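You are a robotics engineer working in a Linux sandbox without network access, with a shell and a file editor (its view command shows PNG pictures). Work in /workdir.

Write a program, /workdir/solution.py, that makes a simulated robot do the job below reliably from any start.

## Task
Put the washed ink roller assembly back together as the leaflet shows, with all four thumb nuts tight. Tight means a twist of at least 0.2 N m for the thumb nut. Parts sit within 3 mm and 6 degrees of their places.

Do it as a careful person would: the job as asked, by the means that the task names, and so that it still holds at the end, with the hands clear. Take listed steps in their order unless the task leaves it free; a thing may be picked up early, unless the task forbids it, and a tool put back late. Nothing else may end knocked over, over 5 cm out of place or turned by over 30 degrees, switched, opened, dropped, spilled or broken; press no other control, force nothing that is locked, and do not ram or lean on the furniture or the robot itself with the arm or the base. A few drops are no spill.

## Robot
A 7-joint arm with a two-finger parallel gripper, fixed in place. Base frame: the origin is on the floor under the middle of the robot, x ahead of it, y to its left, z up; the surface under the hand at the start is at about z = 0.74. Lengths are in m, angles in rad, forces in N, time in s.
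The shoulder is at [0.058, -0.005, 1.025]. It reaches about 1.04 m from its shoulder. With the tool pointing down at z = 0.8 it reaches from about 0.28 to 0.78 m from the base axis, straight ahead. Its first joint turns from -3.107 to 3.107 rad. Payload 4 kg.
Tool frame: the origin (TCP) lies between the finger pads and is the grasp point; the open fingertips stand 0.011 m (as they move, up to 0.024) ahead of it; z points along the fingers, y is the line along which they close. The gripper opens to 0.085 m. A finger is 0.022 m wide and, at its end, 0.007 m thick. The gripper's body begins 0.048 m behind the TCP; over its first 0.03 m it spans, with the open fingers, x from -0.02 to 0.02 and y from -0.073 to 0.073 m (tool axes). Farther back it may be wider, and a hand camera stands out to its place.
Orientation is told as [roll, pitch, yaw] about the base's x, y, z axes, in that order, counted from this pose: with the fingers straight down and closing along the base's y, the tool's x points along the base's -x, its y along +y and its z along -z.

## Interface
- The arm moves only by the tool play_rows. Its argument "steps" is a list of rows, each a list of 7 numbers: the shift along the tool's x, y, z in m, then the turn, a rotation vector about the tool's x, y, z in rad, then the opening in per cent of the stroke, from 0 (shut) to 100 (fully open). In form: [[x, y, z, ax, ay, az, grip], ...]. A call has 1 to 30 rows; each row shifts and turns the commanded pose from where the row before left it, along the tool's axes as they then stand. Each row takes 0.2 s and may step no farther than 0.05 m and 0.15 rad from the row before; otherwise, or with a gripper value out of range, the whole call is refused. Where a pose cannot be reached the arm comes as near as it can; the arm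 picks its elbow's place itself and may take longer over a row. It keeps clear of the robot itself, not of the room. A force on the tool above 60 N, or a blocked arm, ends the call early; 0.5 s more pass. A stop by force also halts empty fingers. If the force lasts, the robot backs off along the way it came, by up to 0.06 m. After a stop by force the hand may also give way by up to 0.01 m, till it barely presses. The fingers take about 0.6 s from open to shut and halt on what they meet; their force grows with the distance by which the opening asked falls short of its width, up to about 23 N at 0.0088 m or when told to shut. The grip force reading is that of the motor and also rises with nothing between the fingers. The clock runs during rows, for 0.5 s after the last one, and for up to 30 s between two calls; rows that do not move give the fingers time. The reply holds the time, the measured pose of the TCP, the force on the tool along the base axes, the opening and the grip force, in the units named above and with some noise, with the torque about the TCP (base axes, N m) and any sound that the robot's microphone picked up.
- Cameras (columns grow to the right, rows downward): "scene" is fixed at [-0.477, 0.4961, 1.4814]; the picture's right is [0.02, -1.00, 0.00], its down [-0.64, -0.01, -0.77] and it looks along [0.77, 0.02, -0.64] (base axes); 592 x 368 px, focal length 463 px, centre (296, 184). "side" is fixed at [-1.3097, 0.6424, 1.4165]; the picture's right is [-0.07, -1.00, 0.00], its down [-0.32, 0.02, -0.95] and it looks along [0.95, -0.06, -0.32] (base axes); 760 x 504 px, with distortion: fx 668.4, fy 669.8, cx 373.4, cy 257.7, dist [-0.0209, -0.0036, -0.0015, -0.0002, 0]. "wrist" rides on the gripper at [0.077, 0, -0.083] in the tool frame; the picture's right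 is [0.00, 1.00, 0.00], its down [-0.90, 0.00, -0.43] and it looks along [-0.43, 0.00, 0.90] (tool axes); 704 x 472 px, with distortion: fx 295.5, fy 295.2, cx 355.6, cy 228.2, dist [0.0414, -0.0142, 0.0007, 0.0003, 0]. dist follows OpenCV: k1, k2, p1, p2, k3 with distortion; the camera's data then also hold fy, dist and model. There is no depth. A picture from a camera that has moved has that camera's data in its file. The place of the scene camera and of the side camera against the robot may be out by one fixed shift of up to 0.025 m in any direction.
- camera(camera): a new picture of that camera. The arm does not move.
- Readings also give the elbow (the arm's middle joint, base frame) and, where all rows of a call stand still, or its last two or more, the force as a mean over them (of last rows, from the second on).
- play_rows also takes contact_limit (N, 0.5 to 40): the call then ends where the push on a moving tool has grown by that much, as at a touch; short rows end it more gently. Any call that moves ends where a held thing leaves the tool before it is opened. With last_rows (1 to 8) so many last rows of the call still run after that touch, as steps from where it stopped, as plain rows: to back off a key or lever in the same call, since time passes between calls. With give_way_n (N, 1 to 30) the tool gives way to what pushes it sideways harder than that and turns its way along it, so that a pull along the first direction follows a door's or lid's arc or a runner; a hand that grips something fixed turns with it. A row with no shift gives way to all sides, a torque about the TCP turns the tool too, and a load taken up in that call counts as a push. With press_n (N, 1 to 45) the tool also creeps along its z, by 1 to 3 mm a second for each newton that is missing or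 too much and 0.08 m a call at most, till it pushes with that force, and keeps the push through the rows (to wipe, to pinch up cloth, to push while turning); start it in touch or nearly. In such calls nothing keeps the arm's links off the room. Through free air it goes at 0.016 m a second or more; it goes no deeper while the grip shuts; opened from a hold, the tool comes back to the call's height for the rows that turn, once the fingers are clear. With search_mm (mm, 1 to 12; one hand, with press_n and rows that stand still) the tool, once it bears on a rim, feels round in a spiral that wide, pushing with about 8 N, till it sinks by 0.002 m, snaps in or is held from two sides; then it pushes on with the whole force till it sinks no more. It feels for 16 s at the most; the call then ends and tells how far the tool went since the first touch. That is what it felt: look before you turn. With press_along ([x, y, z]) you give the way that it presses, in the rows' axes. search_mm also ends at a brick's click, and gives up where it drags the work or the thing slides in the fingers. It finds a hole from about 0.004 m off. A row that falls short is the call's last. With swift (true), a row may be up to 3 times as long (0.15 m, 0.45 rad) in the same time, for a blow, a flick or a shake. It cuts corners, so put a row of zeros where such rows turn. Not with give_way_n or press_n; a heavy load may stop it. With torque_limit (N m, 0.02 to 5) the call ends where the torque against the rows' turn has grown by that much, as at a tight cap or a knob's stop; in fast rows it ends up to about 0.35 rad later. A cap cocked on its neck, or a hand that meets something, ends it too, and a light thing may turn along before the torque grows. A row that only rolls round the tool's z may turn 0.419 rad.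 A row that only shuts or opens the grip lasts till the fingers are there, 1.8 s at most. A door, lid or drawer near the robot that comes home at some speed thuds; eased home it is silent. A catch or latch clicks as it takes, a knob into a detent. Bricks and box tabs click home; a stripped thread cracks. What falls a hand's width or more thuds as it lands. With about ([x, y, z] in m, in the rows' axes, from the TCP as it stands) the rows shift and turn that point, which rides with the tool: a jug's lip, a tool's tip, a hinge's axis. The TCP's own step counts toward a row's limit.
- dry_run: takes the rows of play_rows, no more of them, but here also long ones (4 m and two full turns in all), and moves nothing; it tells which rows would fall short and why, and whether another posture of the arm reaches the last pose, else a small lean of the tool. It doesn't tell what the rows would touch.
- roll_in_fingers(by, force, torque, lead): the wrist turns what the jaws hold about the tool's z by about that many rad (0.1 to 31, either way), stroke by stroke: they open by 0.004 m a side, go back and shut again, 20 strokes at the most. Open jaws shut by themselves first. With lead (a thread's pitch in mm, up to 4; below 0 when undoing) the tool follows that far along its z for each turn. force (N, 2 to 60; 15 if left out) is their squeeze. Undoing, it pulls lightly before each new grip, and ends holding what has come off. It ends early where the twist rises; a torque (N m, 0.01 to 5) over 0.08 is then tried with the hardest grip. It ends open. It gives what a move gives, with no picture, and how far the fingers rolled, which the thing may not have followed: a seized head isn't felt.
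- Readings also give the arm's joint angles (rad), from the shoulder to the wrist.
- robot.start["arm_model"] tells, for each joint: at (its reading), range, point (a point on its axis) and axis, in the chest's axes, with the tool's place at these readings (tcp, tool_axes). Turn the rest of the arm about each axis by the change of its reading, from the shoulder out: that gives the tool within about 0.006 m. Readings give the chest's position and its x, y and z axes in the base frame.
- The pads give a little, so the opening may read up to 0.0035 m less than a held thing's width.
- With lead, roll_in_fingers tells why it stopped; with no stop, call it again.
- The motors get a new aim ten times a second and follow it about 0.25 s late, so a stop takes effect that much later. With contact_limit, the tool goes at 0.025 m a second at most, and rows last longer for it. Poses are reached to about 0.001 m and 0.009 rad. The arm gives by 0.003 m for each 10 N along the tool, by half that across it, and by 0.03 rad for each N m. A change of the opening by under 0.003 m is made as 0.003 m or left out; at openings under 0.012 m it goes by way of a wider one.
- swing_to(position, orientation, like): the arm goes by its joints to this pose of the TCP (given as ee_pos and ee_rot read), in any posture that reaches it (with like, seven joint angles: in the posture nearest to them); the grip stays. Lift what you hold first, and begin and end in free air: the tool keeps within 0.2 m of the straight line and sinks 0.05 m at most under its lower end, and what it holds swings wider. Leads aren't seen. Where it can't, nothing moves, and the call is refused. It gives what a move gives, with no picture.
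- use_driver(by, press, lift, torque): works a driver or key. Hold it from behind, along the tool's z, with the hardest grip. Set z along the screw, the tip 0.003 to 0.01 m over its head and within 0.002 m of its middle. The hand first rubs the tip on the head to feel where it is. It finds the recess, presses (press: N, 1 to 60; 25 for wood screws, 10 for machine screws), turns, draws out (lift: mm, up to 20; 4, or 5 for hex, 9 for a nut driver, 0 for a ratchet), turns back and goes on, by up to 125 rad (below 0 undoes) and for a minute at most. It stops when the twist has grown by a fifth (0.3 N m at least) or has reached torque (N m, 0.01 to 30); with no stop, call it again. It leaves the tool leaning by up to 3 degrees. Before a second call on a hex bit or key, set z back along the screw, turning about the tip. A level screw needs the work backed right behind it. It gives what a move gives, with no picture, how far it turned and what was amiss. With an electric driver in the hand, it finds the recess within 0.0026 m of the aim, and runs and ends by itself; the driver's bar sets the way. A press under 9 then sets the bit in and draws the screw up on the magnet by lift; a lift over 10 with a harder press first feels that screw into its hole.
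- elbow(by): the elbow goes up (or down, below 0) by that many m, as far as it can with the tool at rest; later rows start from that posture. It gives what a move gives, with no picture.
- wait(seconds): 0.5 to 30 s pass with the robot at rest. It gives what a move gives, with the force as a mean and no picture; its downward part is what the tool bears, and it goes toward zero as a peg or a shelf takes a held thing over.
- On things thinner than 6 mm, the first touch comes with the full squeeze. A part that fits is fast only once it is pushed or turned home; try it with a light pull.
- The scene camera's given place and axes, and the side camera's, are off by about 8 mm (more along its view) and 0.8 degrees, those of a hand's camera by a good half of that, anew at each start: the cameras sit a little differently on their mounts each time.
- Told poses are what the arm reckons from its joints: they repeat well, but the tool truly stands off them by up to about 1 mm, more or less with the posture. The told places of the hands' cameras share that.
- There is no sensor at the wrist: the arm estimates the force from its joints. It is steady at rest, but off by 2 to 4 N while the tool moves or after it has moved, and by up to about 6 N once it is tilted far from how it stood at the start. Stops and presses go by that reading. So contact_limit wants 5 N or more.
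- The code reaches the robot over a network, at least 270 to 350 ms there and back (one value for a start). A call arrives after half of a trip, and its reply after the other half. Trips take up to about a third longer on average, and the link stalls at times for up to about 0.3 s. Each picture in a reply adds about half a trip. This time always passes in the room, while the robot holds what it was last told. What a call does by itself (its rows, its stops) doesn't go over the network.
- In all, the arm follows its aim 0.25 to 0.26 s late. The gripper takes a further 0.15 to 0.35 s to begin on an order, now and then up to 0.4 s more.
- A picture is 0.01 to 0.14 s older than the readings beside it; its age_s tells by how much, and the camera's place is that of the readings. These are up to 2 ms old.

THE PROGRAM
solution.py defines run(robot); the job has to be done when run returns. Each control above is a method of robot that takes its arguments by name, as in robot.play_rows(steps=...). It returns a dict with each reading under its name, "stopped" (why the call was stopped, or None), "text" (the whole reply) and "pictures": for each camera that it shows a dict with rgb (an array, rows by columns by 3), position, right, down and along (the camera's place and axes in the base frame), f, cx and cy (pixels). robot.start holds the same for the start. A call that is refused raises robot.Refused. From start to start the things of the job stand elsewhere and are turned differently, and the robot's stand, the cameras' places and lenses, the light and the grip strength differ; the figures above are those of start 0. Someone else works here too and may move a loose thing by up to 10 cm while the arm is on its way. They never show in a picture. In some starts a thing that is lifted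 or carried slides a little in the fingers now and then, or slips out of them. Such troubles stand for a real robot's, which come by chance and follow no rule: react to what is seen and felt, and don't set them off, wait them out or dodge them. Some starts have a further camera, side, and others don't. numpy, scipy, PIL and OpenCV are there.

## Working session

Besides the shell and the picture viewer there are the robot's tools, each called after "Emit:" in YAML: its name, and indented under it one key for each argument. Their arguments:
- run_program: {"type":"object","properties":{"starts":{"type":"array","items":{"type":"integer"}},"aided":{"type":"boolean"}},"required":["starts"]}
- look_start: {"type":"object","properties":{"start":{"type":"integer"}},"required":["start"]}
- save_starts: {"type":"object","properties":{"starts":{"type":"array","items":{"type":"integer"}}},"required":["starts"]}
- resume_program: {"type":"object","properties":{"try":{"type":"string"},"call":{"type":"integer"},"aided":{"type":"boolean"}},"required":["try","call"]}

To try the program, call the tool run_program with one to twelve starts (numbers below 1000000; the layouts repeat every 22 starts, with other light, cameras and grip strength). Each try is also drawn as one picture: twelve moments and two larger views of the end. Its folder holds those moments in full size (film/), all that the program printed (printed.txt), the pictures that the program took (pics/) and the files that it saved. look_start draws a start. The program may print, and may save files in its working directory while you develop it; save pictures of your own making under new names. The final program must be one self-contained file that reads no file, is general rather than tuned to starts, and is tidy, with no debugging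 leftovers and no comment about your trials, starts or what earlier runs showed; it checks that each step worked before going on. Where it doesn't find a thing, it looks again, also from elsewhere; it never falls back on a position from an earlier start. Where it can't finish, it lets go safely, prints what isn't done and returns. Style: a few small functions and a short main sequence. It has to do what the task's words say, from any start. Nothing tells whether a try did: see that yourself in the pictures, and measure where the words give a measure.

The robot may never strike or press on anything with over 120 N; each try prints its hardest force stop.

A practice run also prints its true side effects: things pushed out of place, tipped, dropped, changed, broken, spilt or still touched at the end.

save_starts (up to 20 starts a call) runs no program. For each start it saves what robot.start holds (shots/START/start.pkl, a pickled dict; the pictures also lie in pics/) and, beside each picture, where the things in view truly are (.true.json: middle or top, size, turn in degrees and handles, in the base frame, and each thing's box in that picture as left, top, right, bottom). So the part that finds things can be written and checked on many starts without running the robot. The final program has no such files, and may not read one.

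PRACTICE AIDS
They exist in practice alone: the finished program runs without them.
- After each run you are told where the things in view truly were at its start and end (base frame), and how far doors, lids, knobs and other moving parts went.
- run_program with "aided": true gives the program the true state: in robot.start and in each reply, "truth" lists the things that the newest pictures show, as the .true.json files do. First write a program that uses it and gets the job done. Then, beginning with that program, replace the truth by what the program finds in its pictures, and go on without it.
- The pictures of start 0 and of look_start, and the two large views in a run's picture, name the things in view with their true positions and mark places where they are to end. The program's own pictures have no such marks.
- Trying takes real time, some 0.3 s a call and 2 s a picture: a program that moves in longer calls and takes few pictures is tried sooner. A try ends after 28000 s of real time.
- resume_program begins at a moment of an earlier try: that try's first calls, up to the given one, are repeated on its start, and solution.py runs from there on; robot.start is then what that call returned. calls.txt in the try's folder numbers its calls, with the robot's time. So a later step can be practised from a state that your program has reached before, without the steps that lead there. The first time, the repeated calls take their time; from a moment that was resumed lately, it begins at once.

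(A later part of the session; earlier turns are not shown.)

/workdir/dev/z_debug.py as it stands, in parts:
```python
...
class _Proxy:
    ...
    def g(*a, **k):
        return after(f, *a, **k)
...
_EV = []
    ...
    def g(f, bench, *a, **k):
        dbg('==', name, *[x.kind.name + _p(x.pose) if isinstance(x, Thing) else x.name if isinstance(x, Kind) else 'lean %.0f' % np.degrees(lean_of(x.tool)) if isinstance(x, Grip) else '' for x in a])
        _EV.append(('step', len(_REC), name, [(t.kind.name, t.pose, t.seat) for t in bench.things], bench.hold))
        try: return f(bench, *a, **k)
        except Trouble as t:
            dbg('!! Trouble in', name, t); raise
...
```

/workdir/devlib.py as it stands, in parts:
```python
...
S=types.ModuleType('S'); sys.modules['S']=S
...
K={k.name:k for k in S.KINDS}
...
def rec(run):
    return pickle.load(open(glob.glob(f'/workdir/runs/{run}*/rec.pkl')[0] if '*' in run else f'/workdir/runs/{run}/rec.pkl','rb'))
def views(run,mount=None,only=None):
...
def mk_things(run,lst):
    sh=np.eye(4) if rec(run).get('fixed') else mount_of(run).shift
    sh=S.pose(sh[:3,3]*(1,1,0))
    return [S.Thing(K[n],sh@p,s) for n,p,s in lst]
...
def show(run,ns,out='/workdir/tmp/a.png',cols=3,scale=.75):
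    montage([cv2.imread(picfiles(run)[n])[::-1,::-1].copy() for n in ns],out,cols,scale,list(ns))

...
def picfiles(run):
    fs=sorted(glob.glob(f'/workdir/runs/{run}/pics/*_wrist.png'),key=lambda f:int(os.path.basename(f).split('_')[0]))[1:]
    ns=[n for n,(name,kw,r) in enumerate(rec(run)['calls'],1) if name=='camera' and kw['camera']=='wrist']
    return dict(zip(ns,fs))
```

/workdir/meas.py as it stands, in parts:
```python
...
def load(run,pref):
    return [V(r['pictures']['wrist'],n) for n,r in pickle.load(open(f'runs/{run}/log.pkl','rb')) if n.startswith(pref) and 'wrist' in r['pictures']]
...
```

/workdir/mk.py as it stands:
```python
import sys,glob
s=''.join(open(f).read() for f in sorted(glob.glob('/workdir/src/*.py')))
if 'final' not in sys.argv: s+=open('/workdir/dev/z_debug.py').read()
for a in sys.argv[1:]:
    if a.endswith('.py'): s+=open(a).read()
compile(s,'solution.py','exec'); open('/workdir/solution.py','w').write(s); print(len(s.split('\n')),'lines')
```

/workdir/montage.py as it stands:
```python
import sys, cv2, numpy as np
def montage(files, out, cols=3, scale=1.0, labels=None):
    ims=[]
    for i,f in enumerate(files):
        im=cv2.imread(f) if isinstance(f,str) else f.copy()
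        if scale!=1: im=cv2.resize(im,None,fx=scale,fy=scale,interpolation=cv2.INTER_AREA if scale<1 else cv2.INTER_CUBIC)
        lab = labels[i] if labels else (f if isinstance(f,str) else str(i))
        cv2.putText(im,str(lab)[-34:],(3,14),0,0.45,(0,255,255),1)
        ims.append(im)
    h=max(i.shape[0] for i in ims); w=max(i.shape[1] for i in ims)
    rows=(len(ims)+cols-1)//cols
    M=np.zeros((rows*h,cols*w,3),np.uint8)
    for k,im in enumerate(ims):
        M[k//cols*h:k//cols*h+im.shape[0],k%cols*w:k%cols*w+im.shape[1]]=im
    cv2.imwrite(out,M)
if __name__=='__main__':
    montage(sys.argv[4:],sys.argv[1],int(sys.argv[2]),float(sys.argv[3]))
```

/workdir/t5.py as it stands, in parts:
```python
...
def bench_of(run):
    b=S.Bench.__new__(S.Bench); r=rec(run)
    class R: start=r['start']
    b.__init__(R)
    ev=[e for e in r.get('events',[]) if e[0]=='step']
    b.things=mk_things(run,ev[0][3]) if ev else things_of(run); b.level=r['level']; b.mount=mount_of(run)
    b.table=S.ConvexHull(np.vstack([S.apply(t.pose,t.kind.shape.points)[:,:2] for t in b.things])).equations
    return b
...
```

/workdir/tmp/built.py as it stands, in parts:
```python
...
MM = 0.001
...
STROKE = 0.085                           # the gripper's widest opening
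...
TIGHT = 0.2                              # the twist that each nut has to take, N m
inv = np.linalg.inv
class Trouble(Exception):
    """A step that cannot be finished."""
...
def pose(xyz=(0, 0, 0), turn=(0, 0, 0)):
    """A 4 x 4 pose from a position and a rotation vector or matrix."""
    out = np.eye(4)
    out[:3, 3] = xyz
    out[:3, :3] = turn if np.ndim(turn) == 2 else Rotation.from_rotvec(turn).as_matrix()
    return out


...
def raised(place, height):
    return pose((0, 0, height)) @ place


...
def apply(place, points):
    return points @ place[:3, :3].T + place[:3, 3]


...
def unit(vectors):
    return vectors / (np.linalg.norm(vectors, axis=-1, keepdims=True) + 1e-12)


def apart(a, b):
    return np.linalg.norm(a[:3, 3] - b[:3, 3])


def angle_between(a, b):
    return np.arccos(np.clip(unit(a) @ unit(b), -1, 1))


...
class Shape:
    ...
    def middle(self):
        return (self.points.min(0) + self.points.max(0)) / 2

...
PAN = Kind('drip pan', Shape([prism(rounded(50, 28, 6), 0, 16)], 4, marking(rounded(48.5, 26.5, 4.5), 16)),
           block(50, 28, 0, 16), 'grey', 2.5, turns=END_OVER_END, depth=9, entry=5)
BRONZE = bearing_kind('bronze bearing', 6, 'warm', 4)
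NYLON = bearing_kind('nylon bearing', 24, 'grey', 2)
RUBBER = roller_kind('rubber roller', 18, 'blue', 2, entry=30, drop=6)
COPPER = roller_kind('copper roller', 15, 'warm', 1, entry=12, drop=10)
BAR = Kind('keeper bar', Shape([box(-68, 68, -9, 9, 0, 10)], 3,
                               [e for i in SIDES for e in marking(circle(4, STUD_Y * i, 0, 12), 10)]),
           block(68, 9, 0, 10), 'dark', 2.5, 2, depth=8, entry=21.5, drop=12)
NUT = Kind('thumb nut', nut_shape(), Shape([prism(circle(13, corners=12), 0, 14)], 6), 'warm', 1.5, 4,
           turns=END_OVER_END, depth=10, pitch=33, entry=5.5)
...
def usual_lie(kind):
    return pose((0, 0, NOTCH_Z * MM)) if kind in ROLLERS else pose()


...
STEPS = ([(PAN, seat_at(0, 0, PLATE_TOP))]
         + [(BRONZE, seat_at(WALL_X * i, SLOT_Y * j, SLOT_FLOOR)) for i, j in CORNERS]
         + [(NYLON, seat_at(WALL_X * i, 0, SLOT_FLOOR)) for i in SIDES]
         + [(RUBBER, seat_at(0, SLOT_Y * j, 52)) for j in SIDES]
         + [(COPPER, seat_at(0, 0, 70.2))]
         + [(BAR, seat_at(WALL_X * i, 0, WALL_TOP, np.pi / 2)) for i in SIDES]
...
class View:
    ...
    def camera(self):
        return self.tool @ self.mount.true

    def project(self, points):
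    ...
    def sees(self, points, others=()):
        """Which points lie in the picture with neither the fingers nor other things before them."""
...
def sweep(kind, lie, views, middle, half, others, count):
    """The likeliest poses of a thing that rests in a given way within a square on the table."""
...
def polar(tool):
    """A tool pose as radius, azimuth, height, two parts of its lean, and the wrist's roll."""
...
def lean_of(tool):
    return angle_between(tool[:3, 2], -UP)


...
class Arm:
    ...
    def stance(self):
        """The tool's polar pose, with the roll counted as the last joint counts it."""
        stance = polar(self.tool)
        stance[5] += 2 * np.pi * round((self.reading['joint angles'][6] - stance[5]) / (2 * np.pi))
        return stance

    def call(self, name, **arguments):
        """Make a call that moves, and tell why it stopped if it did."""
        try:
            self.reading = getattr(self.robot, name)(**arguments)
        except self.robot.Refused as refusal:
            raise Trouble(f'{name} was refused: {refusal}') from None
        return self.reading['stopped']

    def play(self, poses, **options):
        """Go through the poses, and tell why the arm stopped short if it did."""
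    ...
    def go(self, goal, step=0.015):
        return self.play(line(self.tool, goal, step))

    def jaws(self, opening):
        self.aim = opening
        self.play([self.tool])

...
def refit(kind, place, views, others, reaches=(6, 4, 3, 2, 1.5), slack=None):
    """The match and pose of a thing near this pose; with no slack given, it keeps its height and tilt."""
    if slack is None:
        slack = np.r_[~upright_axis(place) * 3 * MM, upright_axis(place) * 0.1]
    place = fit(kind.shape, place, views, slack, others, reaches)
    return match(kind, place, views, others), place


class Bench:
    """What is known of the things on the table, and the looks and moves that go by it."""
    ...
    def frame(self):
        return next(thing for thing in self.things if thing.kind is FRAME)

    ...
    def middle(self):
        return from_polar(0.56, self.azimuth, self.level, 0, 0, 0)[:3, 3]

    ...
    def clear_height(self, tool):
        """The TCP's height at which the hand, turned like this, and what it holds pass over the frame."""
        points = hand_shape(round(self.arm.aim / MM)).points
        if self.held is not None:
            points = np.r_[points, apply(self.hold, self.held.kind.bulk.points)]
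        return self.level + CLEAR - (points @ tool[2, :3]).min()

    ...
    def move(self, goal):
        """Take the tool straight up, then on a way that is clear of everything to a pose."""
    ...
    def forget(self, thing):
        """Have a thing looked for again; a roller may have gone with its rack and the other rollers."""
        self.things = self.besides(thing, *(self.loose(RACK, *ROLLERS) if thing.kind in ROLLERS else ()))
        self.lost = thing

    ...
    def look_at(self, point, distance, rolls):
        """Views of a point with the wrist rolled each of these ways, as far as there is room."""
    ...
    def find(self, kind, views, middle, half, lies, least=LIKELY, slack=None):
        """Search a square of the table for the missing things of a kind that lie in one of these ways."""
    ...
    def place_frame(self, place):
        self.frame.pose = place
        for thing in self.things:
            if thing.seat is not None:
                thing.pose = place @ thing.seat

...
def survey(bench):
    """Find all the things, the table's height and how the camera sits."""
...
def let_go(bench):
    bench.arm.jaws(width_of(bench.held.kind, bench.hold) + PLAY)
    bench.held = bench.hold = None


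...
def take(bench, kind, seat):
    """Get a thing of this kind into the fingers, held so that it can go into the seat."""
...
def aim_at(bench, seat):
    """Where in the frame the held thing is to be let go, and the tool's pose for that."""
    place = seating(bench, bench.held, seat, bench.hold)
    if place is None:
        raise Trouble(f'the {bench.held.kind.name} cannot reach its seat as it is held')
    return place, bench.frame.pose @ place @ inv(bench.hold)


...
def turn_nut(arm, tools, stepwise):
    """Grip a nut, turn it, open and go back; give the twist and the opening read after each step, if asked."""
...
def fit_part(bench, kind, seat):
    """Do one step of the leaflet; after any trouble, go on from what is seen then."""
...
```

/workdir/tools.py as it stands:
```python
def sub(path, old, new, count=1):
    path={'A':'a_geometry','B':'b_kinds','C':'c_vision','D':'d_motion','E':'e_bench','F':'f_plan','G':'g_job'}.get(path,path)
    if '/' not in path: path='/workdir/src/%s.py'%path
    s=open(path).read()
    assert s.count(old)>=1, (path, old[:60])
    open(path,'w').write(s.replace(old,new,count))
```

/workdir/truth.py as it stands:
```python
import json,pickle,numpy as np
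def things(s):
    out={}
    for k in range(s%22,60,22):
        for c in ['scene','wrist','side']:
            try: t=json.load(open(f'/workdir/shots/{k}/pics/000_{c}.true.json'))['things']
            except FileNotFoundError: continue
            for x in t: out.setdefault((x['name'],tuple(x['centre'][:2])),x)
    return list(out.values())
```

```bash
cd /workdir; python - <<'E'
import json,glob,numpy as np,pickle
from devlib import *
for s in range(22):
    nuts={}
    for f in glob.glob(f'shots/{s}/pics/*.true.json'):
        d=json.load(open(f)); d=d if isinstance(d,list) else d.get('things',d.get('truth'))
        for t in d:
            if t['name']=='thumb nut': nuts[tuple(np.round(t['centre'],2))]=t['centre']
    r=pickle.load(open(f'shots/{s}/start.pkl','rb'))
    class R: start=r
    b=S.Bench(R)
    print(s,'az %.0f'%np.degrees(b.azimuth),sorted((round(np.degrees(S.polar(S.pose(c))[1]-b.azimuth)),round(float(S.polar(S.pose(c))[0]),2)) for c in nuts.values()))
show('017_start76',[2,4,6,8,10,12][:0] or list(picfiles('017_start76'))[:6],cols=3,scale=.62)
E
```

```text
0 az 56 [(-35, 0.7), (34, 0.54), (40, 0.63)]
1 az 66 [(-62, 0.48), (36, 0.56), (36, 0.68)]
2 az 61 [(-18, 0.66), (19, 0.63), (26, 0.66)]
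3 az 32 [(-43, 0.58), (-3, 0.39), (22, 0.49)]
4 az 52 [(-45, 0.67), (20, 0.7), (34, 0.61)]
5 az 48 [(-16, 0.62), (36, 0.81), (39, 0.52)]
6 az 10 [(-48, 0.63), (25, 0.77), (35, 0.6)]
7 az 54 [(-50, 0.59), (11, 0.65), (27, 0.52)]
8 az 54 [(-64, 0.58), (12, 0.49), (15, 0.43)]
9 az 17 [(-40, 0.7), (11, 0.42), (27, 0.43)]
10 az 14 [(-42, 0.35), (27, 0.55), (30, 0.43)]
11 az 55 [(-48, 0.61), (19, 0.65), (31, 0.68)]
12 az 67 [(-45, 0.42), (13, 0.55), (24, 0.57)]
13 az 60 [(-37, 0.37), (28, 0.81), (36, 0.74)]
14 az 28 [(-36, 0.78), (30, 0.56), (32, 0.49)]
15 az 40 [(-37, 0.71), (34, 0.57), (45, 0.66)]
16 az 50 [(-44, 0.38), (20, 0.76), (26, 0.78)]
17 az 49 [(-52, 0.6), (35, 0.53), (36, 0.79)]
18 az 48 [(-43, 0.46), (29, 0.54), (38, 0.59)]
19 az 62 [(-49, 0.71), (5, 0.64), (10, 0.83)]
20 az 68 [(-37, 0.46), (5, 0.7), (11, 0.63)]
21 az 48 [(-41, 0.67), (28, 0.8), (35, 0.59)]
```

View /workdir/tmp/a.png

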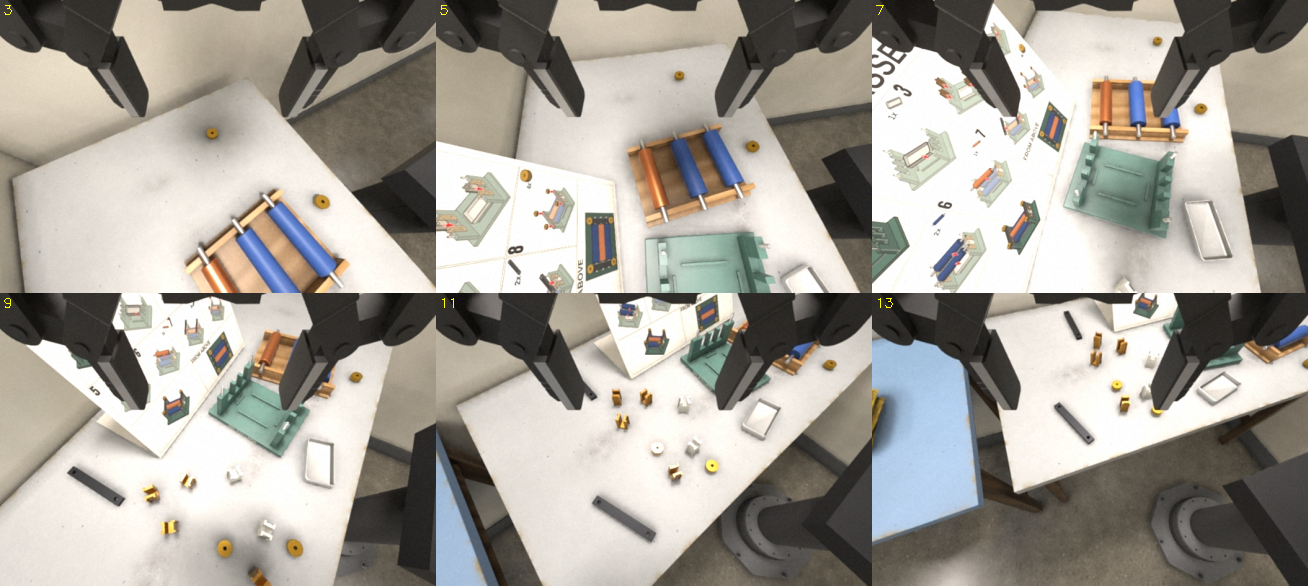

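```bash
cd /workdir; cat > t18.py <<'E'
from t5 import *
run='017_start76'; b=bench_of(run); V=list(views(run,only=range(1,28)).values())
v=V[0]; px=np.array([703-212/.62,471-133/.62]); d=v.camera[:3,:3]@np.r_[(px-v.centre)/v.focal,1]; c=v.camera[:3,3]; P=c+d*(0.753-c[2])/d[2]; print(P,P-b.middle,S.polar(S.pose(P))[:2],b.azimuth)
o=[t for t in b.things if t.kind is not S.NUT]
print(S.refit(S.NUT,S.pose(np.r_[P[:2],b.level]),V,o,(6,4,3,2,1.5)))
print([np.round(g[:2,3],3) for g in S.sweep(S.NUT,S.pose(),V,b.middle,0.6,o,16)])
E
python t18.py
```

```text
[ 0.47756748 -0.41029547  0.753     ] [-0.1019179  -0.61942447  0.01373899] [ 0.58541009 -0.77661432] 0.38271954095819866
(0.7247915483471988, array([[ 9.99993100e-01,  3.71487653e-03, -1.22662719e-13,
         4.77305945e-01],
       [-3.71487653e-03,  9.99993100e-01, -2.66454162e-13,
        -4.11321897e-01],
       [ 1.21672028e-13,  2.66908000e-13,  1.00000000e+00,
         7.39261008e-01],
       [ 0.00000000e+00,  0.00000000e+00,  0.00000000e+00,
         1.00000000e+00]]))
[array([0.374, 0.299]), array([0.481, 0.361]), array([ 0.367, -0.167]), array([0.464, 0.523]), array([0.359, 0.485]), array([0.409, 0.376]), array([ 0.635, -0.197]), array([0.64 , 0.355]), array([ 0.862, -0.185]), array([0.695, 0.389]), array([0.814, 0.392]), array([0.299, 0.652])]
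```

```bash
cd /workdir; python - <<'E'
from tools import sub
sub('D','''    forearm = np.r_[unit(wrist[:2]) * np.cos(slope), np.sin(slope)]
    return 0.3 < angle_between(forearm, tool[:3, 2]) < 2.0 and abs(polar(tool)[5]) < 2.75 - lean_of(tool)
''','''    forearm, under = (np.r_[unit(wrist[:2]) * np.cos(angle), np.sin(angle)] for angle in (slope, slope - np.pi / 2))
    return (under @ tool[:3, 2] > 0.28 and angle_between(forearm, tool[:3, 2]) < 2.0
            and abs(polar(tool)[5]) < 2.75 - lean_of(tool))
''')
sub('D','''    """Whether the arm reaches a pose with its elbow up, its joints off their stops and clear of its mast."""''',
'''    """Whether the arm reaches a pose clear of its mast and its stops, with the elbow up and the wrist bent down."""''')
sub('D','''    def play(self, poses, **options):
        """Go through the poses, and tell why the arm stopped short if it did."""
        steps = [inv(a) @ b for a, b in zip([self.tool] + poses, poses)]
''','''    def play(self, poses, start=None, **options):
        """Go through the poses, and tell why the arm stopped short if it did.

        `start` is the pose last asked for, where a fixed thing in the fingers pulls the hand off it.
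        """
        steps = [inv(a) @ b for a, b in zip([self.tool if start is None else start] + poses, poses)]
''')
sub('D','''        """Take up the posture with the elbow up and the wrist's roll near its middle."""
        azimuth = self.stance[1]
''','''        """Take up the posture with the elbow up and the wrist's roll near its middle, if there is a way to it."""
        azimuth = np.clip(self.stance[1], -1.3, 1.3)
''')
sub('D','''        self.call('swing_to', position=tool[:3, 3].tolist(), orientation=angles.tolist(),
                  like=[float(azimuth), 0.3, 0, 1.4, 0, 1.4, 1.57])
''','''        with suppress(Trouble):
            self.call('swing_to', position=tool[:3, 3].tolist(), orientation=angles.tolist(),
                      like=[float(azimuth), 0.3, 0, 1.4, 0, 1.4, 1.57])
''')
sub('E','''                if apart(arm.tool, goal) > 0.015:
                    raise''','''                if apart(arm.tool, goal) > 0.015:
                    arm.call('elbow', by=0.3)
                    raise''')
sub('E','''        bench.find(kind, views, bench.middle, 0.6, [usual_lie(kind)])''','''        bench.find(kind, views, bench.frame.pose[:3, 3], 0.68, [usual_lie(kind)])''')
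sub('G','''def turn_nut(arm, tools, stepwise):
    """Grip a nut, turn it, open and go back; give the twist and the opening read after each step, if asked."""
    opening, readings = arm.aim, []
    arm.jaws(0)
    if arm.opening < 0.02:
        arm.jaws(opening)
        raise Trouble('the nut is not on its stud')
    for part in [[tool] for tool in tools[1:]] if stepwise else [tools[1:]]:
        arm.play(part)
        readings.append((arm.reading['moment'][2], arm.opening))
    arm.jaws(opening)
    arm.play(tools[::-1])
    return np.array(readings).T
''','''def turn_nut(arm, tools, stepwise):
    """Grip a nut, turn it and open; give the twist and the opening as read after each step, or at the end."""
    opening, readings = arm.aim, []
    arm.jaws(0)
    if arm.opening < 0.02:
        arm.jaws(opening)
        raise Trouble('the nut is not on its stud')
    for start, *part in zip(tools, tools[1:]) if stepwise else [tools]:
        arm.play(part, start)
        readings.append((arm.reading['moment'][2], arm.opening))
    arm.jaws(opening)
    return np.array(readings).T
''')
sub('G','''        if np.ptp(openings) > 0.9 * MM and np.sort(twists)[-2:].mean() - np.median(idle) > TIGHT:
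            return bench.place_frame(bench.frame.pose)
''','''        if np.ptp(openings) > 0.9 * MM and np.percentile(twists, 80) - np.median(idle) > TIGHT:
            return bench.place_frame(bench.frame.pose)
        back = [raised(tool, -sunk[-1]) for tool in tools[::-1]]
        arm.play(back[1:], back[0])
''')
E
cat > dev/x_drop2.py <<'E'
def _drop_test(robot):
    bench = Bench(robot); arm = bench.arm
    rng = np.random.default_rng(int(abs(robot.start['pictures']['wrist']['f']) * 1000))
    survey(bench)
    n = {0: 0, 1: 1, 2: 0, 3: 7, 4: 12, 5: 1}[_MODE[round(robot.start['ee_pos'][0], 1), round(robot.start['ee_pos'][1], 1)]]
    for kind, seat in STEPS[:n]: fit_part(bench, kind, seat)
    order = {0: (PAN, BRONZE, NYLON, BAR, BRONZE, NUT, NUT), 1: (BRONZE, NYLON, BRONZE, NYLON, BRONZE, BAR, NUT), 7: (BAR, NUT, BAR, NUT, RUBBER, COPPER), 12: (NUT,) * 4}[n]
    for kind in order:
        seat = next(s for k, s in STEPS if k is kind)
        try:
            take(bench, kind, seat); thing = bench.held
            place, tool = aim_at(bench, seat)
            spot = np.array([rng.uniform(-.1, .1), rng.choice([-1, 1]) * rng.choice([.075, .07, .08, .04, .01]), 0])
            spot = apply(bench.frame.pose, spot) - (bench.frame.pose @ place)[:3, 3]
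            tool = pose((*spot[:2], bench.clear_height(tool) - tool[2, 3])) @ tool
            bench.move(tool); let_go(bench); arm.go(raised(arm.tool, 0.02)); bench.forget(thing); bench.lost = None; arm.aim = STROKE
            first = len(_REC)
            list(bench.look_at(np.r_[thing.pose[:2, 3], bench.level], 0.28, (2.2, 0.75, -0.75, -2.2)))
            _EV.append(('drop', first, len(_REC), kind.name, thing.pose, [(t.kind.name, t.pose, t.seat) for t in bench.things]))
        except Trouble as trouble: print(kind.name, 'trouble', trouble)
_MODE = {(0.4, 0.1): 0, (0.5, 0.3): 1, (0.4, 0.2): 2, (0.3, 0.4): 3, (0.4, 0.3): 4, (0.3, 0.3): 5}
_run = _drop_test
E
python - <<'E'
import pickle
for s in (0,1,2,3,5,7): r=pickle.load(open(f'/workdir/shots/{s}/start.pkl','rb')); print(s,r['ee_pos'])
E
python t5.py 017_start67 017_start69 017_start73 017_start75 017_start76 011_start33 011_start64 011_start57
```

```text
0 [0.4437, 0.1211, 1.0301]
1 [0.4697, 0.2729, 1.0144]
2 [0.4041, 0.219, 1.1188]
3 [0.2565, 0.3815, 1.0644]
5 [0.3554, 0.2918, 1.0627]
7 [0.3213, 0.329, 1.0957]
017_start67 dri:0 bro:10 bro:0 bro:0 bro:0 nyl:0 nyl:0 rub:0 rub:0 cop:0/h7 kee:0/h7 kee:0/h7 thu:0/s20@0 thu:0/s20@0 thu:0/s20@0 thu:0/s20@0
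   t 2.0
017_start69 dri:0 bro:0 bro:0 bro:0 bro:0 nyl:0 nyl:0 rub:0 rub:0 cop:10/h6 kee:0/h7 kee:0/h7 thu:0/s20@0 thu:0/s20@0 thu:0/s20@0 thu:20/s20@0
   t 2.0
017_start73 dri:0 bro:0 bro:0 bro:0 bro:0 nyl:10 nyl:0 rub:0 rub:0 cop:0/h7 kee:20/h6 kee:10/h6 thu:0/s20@0 thu:0/s20@0 thu:0/s20@0 thu:32/s20@0
   t 1.7
017_start75 dri:10 bro:0 bro:0 bro:10 bro:0 nyl:0 nyl:0 rub:0 rub:0 cop:0/h7 kee:0/h7 kee:10/h6 thu:0/s20@0 thu:0/s20@0 thu:0/s20@0 thu:0/s20@0
   t 1.9
017_start76 dri:0 bro:0 bro:0 bro:0 bro:0 nyl:0 nyl:0 rub:0 rub:0 cop:0/h7 kee:20/h6 kee:0/h7 thu:0/s20@0 thu:0/s20@0 thu:0/s20@0 MISSING thumb nut
   t 1.5
011_start33 dri:0 bro:0 bro:10 bro:10 bro:0 nyl:0 nyl:45 [r0.84->r0.51 tilt0 lean45] nyl:10 rub:0 rub:0 cop:12/h7 kee:20/h6 kee:10/h6 thu:10/s20@10 thu:0/s20@0 thu:10/s19@32 thu:0/s20@0
   t 2.2
011_start64 dri:10 bro:0 bro:0 bro:10 bro:10 nyl:20 nyl:10 rub:0 rub:0 cop:0/h7 kee:20/h6 kee:0/h7 thu:10/s20@20 thu:0/s20@0 thu:10/s20@32 thu:0/s20@0
   t 2.3
011_start57 dri:0 bro:0 bro:0 bro:0 bro:0 nyl:0 nyl:56 [r0.89->r0.66 tilt0 lean56] nyl:0 rub:0 rub:0 cop:0/h7 kee:0/h7 kee:0/h7 thu:0/s20@0 thu:20/s20@0 thu:10/s20@0 thu:10/s20@0
   t 2.0
```

```bash
cd /workdir; sed -i 's/4: 12, 5: 1}/4: 13, 5: 1}/; s/12: (NUT,) \* 4/13: (NUT,) * 3/' dev/x_drop2.py; python mk.py dev/x_drop2.py
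```

```text
1535 lines
```

Emit:
run_program:
  starts: [0,1,2,3,5,7]
  aided: true

```text
start 0: the program ran to its end; ended at 367 s after 135 calls; force stops 0; side effects: none; picture: runs/018_start0/film.png
truly, at the start (base frame, m): roller frame middle [0.38, 0.454, 0.789], turned -33.0 degrees; drip pan middle [0.258, 0.356, 0.748], turned -57.0 degrees; bronze bearing middle [0.351, 0.262, 0.758], turned 16.0 degrees; bronze bearing middle [0.073, 0.602, 0.758], turned 10.0 degrees; nylon bearing middle [0.262, 0.623, 0.758], turned 57.0 degrees; nylon bearing middle [0.309, 0.596, 0.758], turned -155.0 degrees; bronze bearing middle [0.056, 0.76, 0.758], turned -19.0 degrees; bronze bearing middle [0.11, 0.491, 0.758], turned 49.0 degrees; rubber roller middle [0.547, 0.302, 0.769], turned -48.0 degrees; copper roller middle [0.603, 0.353, 0.769], turned -48.0 degrees; rubber roller middle [0.491, 0.252, 0.769], turned -48.0 degrees; keeper bar middle [0.218, 0.829, 0.745], turned -175.0 degrees; keeper bar middle [0.184, 0.601, 0.745], turned 66.0 degrees; thumb nut middle [0.058, 0.544, 0.747], turned -116.0 degrees; thumb nut middle [-0.011, 0.629, 0.747], turned -30.0 degrees; thumb nut middle [0.708, 0.252, 0.747], turned 72.0 degrees
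truly, at the end (base frame, m): roller frame middle [0.38, 0.454, 0.789], turned -33.0 degrees; drip pan middle [0.347, 0.279, 0.766], turned -175.0 degrees; bronze bearing middle [0.351, 0.261, 0.758], turned 14.0 degrees; bronze bearing middle [0.073, 0.602, 0.758], turned 10.0 degrees; nylon bearing middle [0.262, 0.623, 0.758], turned 57.0 degrees; nylon bearing middle [0.308, 0.366, 0.753], turned 135.0 degrees; bronze bearing middle [0.056, 0.76, 0.758], turned -19.0 degrees; bronze bearing middle [0.34, 0.312, 0.756], turned -87.0 degrees; rubber roller middle [0.547, 0.302, 0.769], turned -48.0 degrees; copper roller middle [0.603, 0.353, 0.769], turned -48.0 degrees; rubber roller middle [0.491, 0.252, 0.769], turned -48.0 degrees; keeper bar middle [0.218, 0.829, 0.745], turned -175.0 degrees; keeper bar middle [0.257, 0.448, 0.759], turned -33.0 degrees; thumb nut middle [0.414, 0.432, 0.764], turned -16.0 degrees; thumb nut middle [-0.011, 0.629, 0.747], turned -30.0 degrees; thumb nut middle [0.266, 0.443, 0.771], turned 0.0 degrees
bronze bearing trouble the bronze bearing is not where it was
things 12 clock 366 cpu 60 rss 342

start 1: the program ran to its end; ended at 349 s after 143 calls; force stops 0; side effects: none; picture: runs/018_start1/film.png
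truly, at the start (base frame, m): roller frame middle [0.325, 0.434, 0.789], turned -43.0 degrees; drip pan middle [0.296, 0.236, 0.748], turned -149.0 degrees; bronze bearing middle [0.174, 0.313, 0.758], turned -54.0 degrees; bronze bearing middle [0.243, 0.549, 0.758], turned -5.0 degrees; nylon bearing middle [0.18, 0.418, 0.758], turned -95.0 degrees; nylon bearing middle [0.126, 0.572, 0.758], turned 174.0 degrees; bronze bearing middle [0.143, 0.388, 0.758], turned -90.0 degrees; bronze bearing middle [0.186, 0.575, 0.758], turned 40.0 degrees; rubber roller middle [0.48, 0.193, 0.769], turned -55.0 degrees; copper roller middle [0.541, 0.236, 0.769], turned -55.0 degrees; rubber roller middle [0.419, 0.15, 0.769], turned -55.0 degrees; keeper bar middle [0.055, 0.713, 0.745], turned -155.0 degrees; keeper bar middle [0.033, 0.574, 0.745], turned -136.0 degrees; thumb nut middle [-0.083, 0.661, 0.747], turned 82.0 degrees; thumb nut middle [-0.054, 0.553, 0.747], turned -37.0 degrees; thumb nut middle [0.535, 0.034, 0.747], turned 128.0 degrees
truly, at the end (base frame, m): roller frame middle [0.325, 0.434, 0.789], turned -43.0 degrees; drip pan middle [0.325, 0.434, 0.762], turned -42.0 degrees; bronze bearing middle [0.315, 0.442, 0.767], turned -26.0 degrees; bronze bearing middle [0.35, 0.542, 0.753], turned -47.0 degrees; nylon bearing middle [0.384, 0.508, 0.749], turned 25.0 degrees; nylon bearing middle [0.372, 0.524, 0.766], turned 135.0 degrees; bronze bearing middle [0.435, 0.423, 0.772], turned -25.0 degrees; bronze bearing middle [0.186, 0.575, 0.758], turned 40.0 degrees; rubber roller middle [0.48, 0.193, 0.769], turned -55.0 degrees; copper roller middle [0.541, 0.236, 0.769], turned -55.0 degrees; rubber roller middle [0.419, 0.15, 0.769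], turned -55.0 degrees; keeper bar middle [0.055, 0.713, 0.745], turned -155.0 degrees; keeper bar middle [0.407, 0.364, 0.771], turned -34.0 degrees; thumb nut middle [-0.083, 0.661, 0.747], turned 82.0 degrees; thumb nut middle [0.046, 0.531, 0.747], turned -26.0 degrees; thumb nut middle [0.535, 0.034, 0.747], turned 128.0 degrees
thumb nut trouble the thumb nut slipped out of the fingers
things 12 clock 348 cpu 36 rss 338

start 2: the program ran to its end; ended at 348 s after 134 calls; force stops 0; side effects: none; picture: runs/018_start2/film.png
truly, at the start (base frame, m): roller frame middle [0.42, 0.506, 0.789], turned -137.0 degrees; drip pan middle [0.334, 0.336, 0.748], turned -105.0 degrees; bronze bearing middle [0.252, 0.521, 0.758], turned 134.0 degrees; bronze bearing middle [0.115, 0.599, 0.758], turned 90.0 degrees; nylon bearing middle [0.281, 0.449, 0.758], turned 101.0 degrees; nylon bearing middle [0.287, 0.708, 0.758], turned 118.0 degrees; bronze bearing middle [0.095, 0.545, 0.758], turned -32.0 degrees; bronze bearing middle [0.237, 0.386, 0.758], turned -115.0 degrees; rubber roller middle [0.548, 0.251, 0.769], turned -31.0 degrees; copper roller middle [0.586, 0.316, 0.769], turned -31.0 degrees; rubber roller middle [0.509, 0.187, 0.769], turned -31.0 degrees; keeper bar middle [0.263, 0.793, 0.745], turned 147.0 degrees; keeper bar middle [0.002, 0.757, 0.745], turned 112.0 degrees; thumb nut middle [0.173, 0.616, 0.747], turned -95.0 degrees; thumb nut middle [0.099, 0.659, 0.747], turned 166.0 degrees; thumb nut middle [0.544, 0.45, 0.747], turned 123.0 degrees
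truly, at the end (base frame, m): roller frame middle [0.42, 0.506, 0.789], turned -137.0 degrees; drip pan middle [0.579, 0.421, 0.748], turned -123.0 degrees; bronze bearing middle [0.504, 0.436, 0.753], turned -144.0 degrees; bronze bearing middle [0.115, 0.599, 0.758], turned 90.0 degrees; nylon bearing middle [0.35, 0.399, 0.749], turned 160.0 degrees; nylon bearing middle [0.287, 0.708, 0.758], turned 118.0 degrees; bronze bearing middle [0.095, 0.545, 0.758], turned -32.0 degrees; bronze bearing middle [0.266, 0.343, 0.758], turned -124.0 degrees; rubber roller middle [0.548, 0.251, 0.769], turned -31.0 degrees; copper roller middle [0.586, 0.316, 0.769], turned -31.0 degrees; rubber roller middle [0.509, 0.187, 0.769], turned -31.0 degrees; keeper bar middle [0.5, 0.483, 0.759], turned -146.0 degrees; keeper bar middle [0.002, 0.757, 0.745], turned 112.0 degrees; thumb nut middle [0.44, 0.54, 0.761], turned 90.0 degrees; thumb nut middle [0.099, 0.659, 0.747], turned 166.0 degrees; thumb nut middle [0.55, 0.452, 0.75], turned 115.0 degrees
bronze bearing trouble the bronze bearing is not where it was
thumb nut trouble the thumb nut is not where it was
things 12 clock 347 cpu 67 rss 336

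start 3: the program ran to its end; ended at 612 s after 244 calls; force stops 0; side effects: none; picture: runs/018_start3/film.png
truly, at the start (base frame, m): roller frame middle [0.582, 0.198, 0.789], turned 150.0 degrees; drip pan middle [0.512, 0.03, 0.748], turned -29.0 degrees; bronze bearing middle [0.22, 0.478, 0.758], turned -162.0 degrees; bronze bearing middle [0.308, 0.287, 0.758], turned -171.0 degrees; nylon bearing middle [0.418, 0.079, 0.758], turned 8.0 degrees; nylon bearing middle [0.444, 0.317, 0.758], turned -3.0 degrees; bronze bearing middle [0.383, 0.431, 0.758], turned 112.0 degrees; bronze bearing middle [0.346, 0.512, 0.758], turned -145.0 degrees; rubber roller middle [0.763, -0.02, 0.769], turned -39.0 degrees; copper roller middle [0.811, 0.038, 0.769], turned -39.0 degrees; rubber roller middle [0.716, -0.079, 0.769], turned -39.0 degrees; keeper bar middle [0.219, 0.341, 0.745], turned -86.0 degrees; keeper bar middle [0.47, 0.558, 0.745], turned -176.0 degrees; thumb nut middle [0.347, 0.393, 0.747], turned -9.0 degrees; thumb nut middle [0.399, 0.187, 0.747], turned 8.0 degrees; thumb nut middle [0.634, -0.109, 0.747], turned 164.0 degrees
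truly, at the end (base frame, m): roller frame middle [0.582, 0.198, 0.789], turned 150.0 degrees; drip pan middle [0.582, 0.2, 0.762], turned -30.0 degrees; bronze bearing middle [0.659, 0.187, 0.799], turned 150.0 degrees; bronze bearing middle [0.505, 0.209, 0.799], turned 150.0 degrees; nylon bearing middle [0.645, 0.162, 0.799], turned -30.0 degrees; nylon bearing middle [0.52, 0.234, 0.799], turned -30.0 degrees; bronze bearing middle [0.534, 0.26, 0.799], turned 150.0 degrees; bronze bearing middle [0.63, 0.137, 0.799], turned 150.0 degrees; rubber roller middle [0.619, 0.191, 0.817], turned -31.0 degrees; copper roller middle [0.81, 0.038, 0.769], turned -39.0 degrees; rubber roller middle [0.716, -0.079, 0.769], turned -39.0 degrees; keeper bar middle [0.448, 0.198, 0.749], turned -29.0 degrees; keeper bar middle [0.533, 0.116, 0.759], turned 60.0 degrees; thumb nut middle [0.553, 0.109, 0.751], turned -98.0 degrees; thumb nut middle [0.577, 0.089, 0.747], turned -131.0 degrees; thumb nut middle [0.634, -0.109, 0.747], turned 164.0 degrees
the bronze bearing is not where it was; trying again
the bronze bearing slipped out of the fingers; trying again
copper roller trouble the copper roller is not where it was
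things 11 clock 612 cpu 50 rss 344

start 5: the program ran to its end; ended at 905 s after 348 calls; force stops 0; side effects: none; picture: runs/018_start5/film.png
truly, at the start (base frame, m): roller frame middle [0.373, 0.384, 0.789], turned -48.0 degrees; drip pan middle [0.212, 0.328, 0.748], turned 117.0 degrees; bronze bearing middle [0.158, 0.555, 0.758], turned 69.0 degrees; bronze bearing middle [0.198, 0.467, 0.758], turned -111.0 degrees; nylon bearing middle [0.055, 0.567, 0.758], turned 122.0 degrees; nylon bearing middle [0.114, 0.482, 0.758], turned -45.0 degrees; bronze bearing middle [0.311, 0.53, 0.758], turned -23.0 degrees; bronze bearing middle [0.216, 0.547, 0.758], turned -139.0 degrees; rubber roller middle [0.488, 0.182, 0.769], turned -51.0 degrees; copper roller middle [0.547, 0.229, 0.769], turned -51.0 degrees; rubber roller middle [0.43, 0.135, 0.769], turned -51.0 degrees; keeper bar middle [0.188, 0.73, 0.745], turned -39.0 degrees; keeper bar middle [0.321, 0.745, 0.745], turned 172.0 degrees; thumb nut middle [0.089, 0.52, 0.747], turned 162.0 degrees; thumb nut middle [0.152, 0.808, 0.747], turned -92.0 degrees; thumb nut middle [0.582, 0.328, 0.747], turned -155.0 degrees
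truly, at the end (base frame, m): roller frame middle [0.373, 0.384, 0.789], turned -48.0 degrees; drip pan middle [0.373, 0.384, 0.762], turned 133.0 degrees; bronze bearing middle [0.303, 0.418, 0.799], turned -48.0 degrees; bronze bearing middle [0.4, 0.311, 0.799], turned 132.0 degrees; nylon bearing middle [0.324, 0.438, 0.799], turned 132.0 degrees; nylon bearing middle [0.421, 0.331, 0.799], turned -48.0 degrees; bronze bearing middle [0.443, 0.351, 0.799], turned -48.0 degrees; bronze bearing middle [0.346, 0.457, 0.799], turned 132.0 degrees; rubber roller middle [0.394, 0.405, 0.792], turned 132.0 degrees; copper roller middle [0.373, 0.385, 0.81], turned 132.0 degrees; rubber roller middle [0.351, 0.366, 0.792], turned 132.0 degrees; keeper bar middle [0.421, 0.33, 0.822], turned -47.0 degrees; keeper bar middle [0.325, 0.438, 0.822], turned 132.0 degrees; thumb nut middle [0.467, 0.48, 0.747], turned 90.0 degrees; thumb nut middle [0.49, 0.358, 0.761], turned -141.0 degrees; thumb nut middle [0.462, 0.368, 0.834], turned -152.0 degrees
the keeper bar could not be gripped; trying again
things 16 clock 904 cpu 49 rss 362

start 7: the program ran to its end; ended at 389 s after 153 calls; force stops 0; side effects: none; picture: runs/018_start7/film.png
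truly, at the start (base frame, m): roller frame middle [0.449, 0.452, 0.789], turned -44.0 degrees; drip pan middle [0.377, 0.299, 0.748], turned -163.0 degrees; bronze bearing middle [0.156, 0.581, 0.758], turned -72.0 degrees; bronze bearing middle [0.265, 0.447, 0.758], turned -90.0 degrees; nylon bearing middle [0.442, 0.611, 0.758], turned -111.0 degrees; nylon bearing middle [0.213, 0.618, 0.758], turned 61.0 degrees; bronze bearing middle [0.263, 0.568, 0.758], turned -28.0 degrees; bronze bearing middle [0.233, 0.484, 0.758], turned 111.0 degrees; rubber roller middle [0.561, 0.223, 0.769], turned -24.0 degrees; copper roller middle [0.592, 0.292, 0.769], turned -24.0 degrees; rubber roller middle [0.531, 0.155, 0.769], turned -24.0 degrees; keeper bar middle [0.045, 0.732, 0.745], turned -134.0 degrees; keeper bar middle [0.259, 0.775, 0.745], turned 122.0 degrees; thumb nut middle [0.328, 0.59, 0.747], turned 114.0 degrees; thumb nut middle [0.141, 0.518, 0.747], turned -20.0 degrees; thumb nut middle [0.647, 0.049, 0.747], turned 78.0 degrees
truly, at the end (base frame, m): roller frame middle [0.449, 0.452, 0.789], turned -44.0 degrees; drip pan middle [0.45, 0.451, 0.762], turned -46.0 degrees; bronze bearing middle [0.156, 0.581, 0.758], turned -72.0 degrees; bronze bearing middle [0.517, 0.551, 0.753], turned -90.0 degrees; nylon bearing middle [0.53, 0.508, 0.749], turned 35.0 degrees; nylon bearing middle [0.473, 0.612, 0.753], turned 60.0 degrees; bronze bearing middle [0.428, 0.461, 0.767], turned 13.0 degrees; bronze bearing middle [0.586, 0.411, 0.749], turned 50.0 degrees; rubber roller middle [0.561, 0.223, 0.769], turned -24.0 degrees; copper roller middle [0.592, 0.292, 0.769], turned -24.0 degrees; rubber roller middle [0.531, 0.155, 0.769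], turned -24.0 degrees; keeper bar middle [0.045, 0.732, 0.745], turned -134.0 degrees; keeper bar middle [0.562, 0.441, 0.759], turned 144.0 degrees; thumb nut middle [0.38, 0.42, 0.761], turned 116.0 degrees; thumb nut middle [0.141, 0.518, 0.747], turned -20.0 degrees; thumb nut middle [0.647, 0.049, 0.747], turned 78.0 degrees
things 11 clock 388 cpu 39 rss 335
```

```bash
cd /workdir; cat > t19.py <<'E'
from devlib import *
def drops(run):
    R=rec(run); out=[]; seen=[]
    for e in R['events']:
        if e[0]!='drop': continue
        _,a,b,name,last,things=e
        V=list(views(run,only=range(a+1,b+1)).values()); T=mk_things(run,things)
        known=[t.pose[:2,3] for t in T if t.kind.name==name]
        cand={tuple(x['centre']):x for v in V for x in (v.truth or []) if x['name']==name}.values()
        cand=[x for x in cand if all(np.linalg.norm(np.array(x['centre'][:2])-k)>0.008 for k in known) and all(np.linalg.norm(np.array(x['centre'])-k)>0.004 for k in seen)]
        x=min(cand,key=lambda x:np.linalg.norm(np.array(x['centre'][:2])-last[:2,3])) if cand else None
        if x: seen.append(np.array(x['centre']))
        out.append((run,b,K[name],last,T,V,x))
    return out
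RUNS=['018_start%d'%s for s in (0,1,2,3,5,7)]
if __name__=='__main__':
    ims=[];lab=[]
    for run in RUNS:
        for _,n,k,last,T,V,x in drops(run):
            F=next(t for t in T if t.kind is S.FRAME).pose
            if x is None: print(run[4:],n,k.name,'no truth'); continue
            c=np.array(x['centre']); print(run[4:],n,k.name[:6],'from',(S.apply(S.inv(F),last[:3,3])[:2]*1000).round(),'at',(S.apply(S.inv(F),c)*1000).round(),'d%.0f'%(np.linalg.norm(c[:2]-last[:2,3])*1000),'tilt',x['tilt'],len(V))
            v=max(V,key=lambda v:v.sees(c[None]+[0,0,.012],T)[0]-np.linalg.norm(v.project(c[None])[0]-v.centre)/400); p=v.project(c[None])[0].astype(int)
            im=cv2.copyMakeBorder(v.rgb[...,::-1],200,200,200,200,0)[p[1]+140:p[1]+260,p[0]+140:p[0]+260]
            ims.append(cv2.resize(im[::-1,::-1],(200,200))); lab.append('%s/%d'%(run[9:],n))
    montage(ims,'tmp/a.png',7,1,lab)
E
python t19.py; awk '/^[0-9]/{n=$1} /^   #/{print n, $0}' runs/018_start5/trace.txt | grep "tighten\|twists\|not on its" | cut -c1-175
```

```text
start0 44 drip p from [ 55. -79.] at [  64. -146.   25.] d68 tilt 138 4
start0 69 nylon  from [ 25. -79.] at [  15. -109.   13.] d31 tilt 90 4
start0 86 keeper from [-99. -70.] at [-99. -71.  19.] d1 tilt 0 4
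start0 103 bronze from [ 62. -71.] at [  44. -140.   16.] d71 tilt 90 4
start0 119 thumb  from [62.  8.] at [41.  1. 24.] d23 tilt 166 4
start0 135 thumb  from [-93. -69.] at [-89. -70.  31.] d4 tilt 169 4
start1 56 bronze from [ 55. -80.] at [ 55. -98.  18.] d18 tilt 72 4
start1 72 nylon  from [ 26. -81.] at [ 17. -93.  21.] d15 tilt 81 4
start1 88 bronze from [-98. -70.] at [-99. -70.  32.] d1 tilt 0 4
start1 104 nylon  from [ 64. -70.] at [ 23. -97.  28.] d49 tilt 81 4
start1 120 bronze from [62. 11.] at [13.  1. 27.] d50 tilt 90 4
start1 137 keeper from [-93. -68.] at [-108.   -5.   31.] d65 tilt 157 4
start2 43 drip p from [ 55. -80.] at [  58. -171.    8.] d91 tilt 180 4
start2 59 bronze from [ 27. -80.] at [  27. -109.   13.] d29 tilt 90 4
start2 75 nylon  from [-100.  -70.] at [-124.  -30.    9.] d47 tilt 90 4
start2 91 keeper from [ 61. -69.] at [ 42. -72.  19.] d19 tilt 7 4
start2 134 thumb  from [61. 10.] at [38. 11. 21.] d24 tilt 180 4
start3 166 keeper from [ 55. -80.] at [ -1. -95.  19.] d58 tilt 100 4
start3 182 thumb  from [ 25. -80.] at [ 51. -97.   7.] d31 tilt 0 4
start3 198 keeper from [-101.  -69.] at [-116.  -68.    9.] d15 tilt 90 4
start3 214 thumb  from [ 64. -69.] at [ 20. -92.  11.] d50 tilt 62 4
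start3 230 rubber from [63. 10.] at [39. 12. 79.] d24 tilt 41 4
start5 315 thumb  from [ 54. -79.] at [   7. -133.    7.] d72 tilt 180 4
start5 331 thumb nut no truth
start5 348 thumb  from [-99. -69.] at [-99. -69.  21.] d1 tilt 0 4
start7 56 bronze from [ 55. -80.] at [  20. -119.   13.] d52 tilt 90 4
start7 72 nylon  from [ 26. -79.] at [ 16. -90.  25.] d15 tilt 36 4
start7 88 bronze from [-100.  -69.] at [-127.  -67.    9.] d27 tilt 90 4
start7 105 nylon  from [ 63. -69.] at [  94. -131.   13.] d70 tilt 90 4
start7 121 bronze from [62. 11.] at [21.  8. 27.] d41 tilt 90 4
start7 137 keeper from [-92. -70.] at [-89. -71.  19.] d3 tilt 0 4
start7 153 thumb  from [26. 70.] at [26. 71. 21.] d1 tilt 0 4
206    # == tighten thumb nut(0.4628 0.3689 0.8332 y42.2)
297    # twists [0.08, -0.05, -0.09, 0.57, 0.18, 0.15, 0.18, 0.06, -0.05, 0.18, 0.5, 0.34, 0.16, -0.03, -0.12, -0.17, 0.21, 0.4, 0.25] ptp 1.8
```

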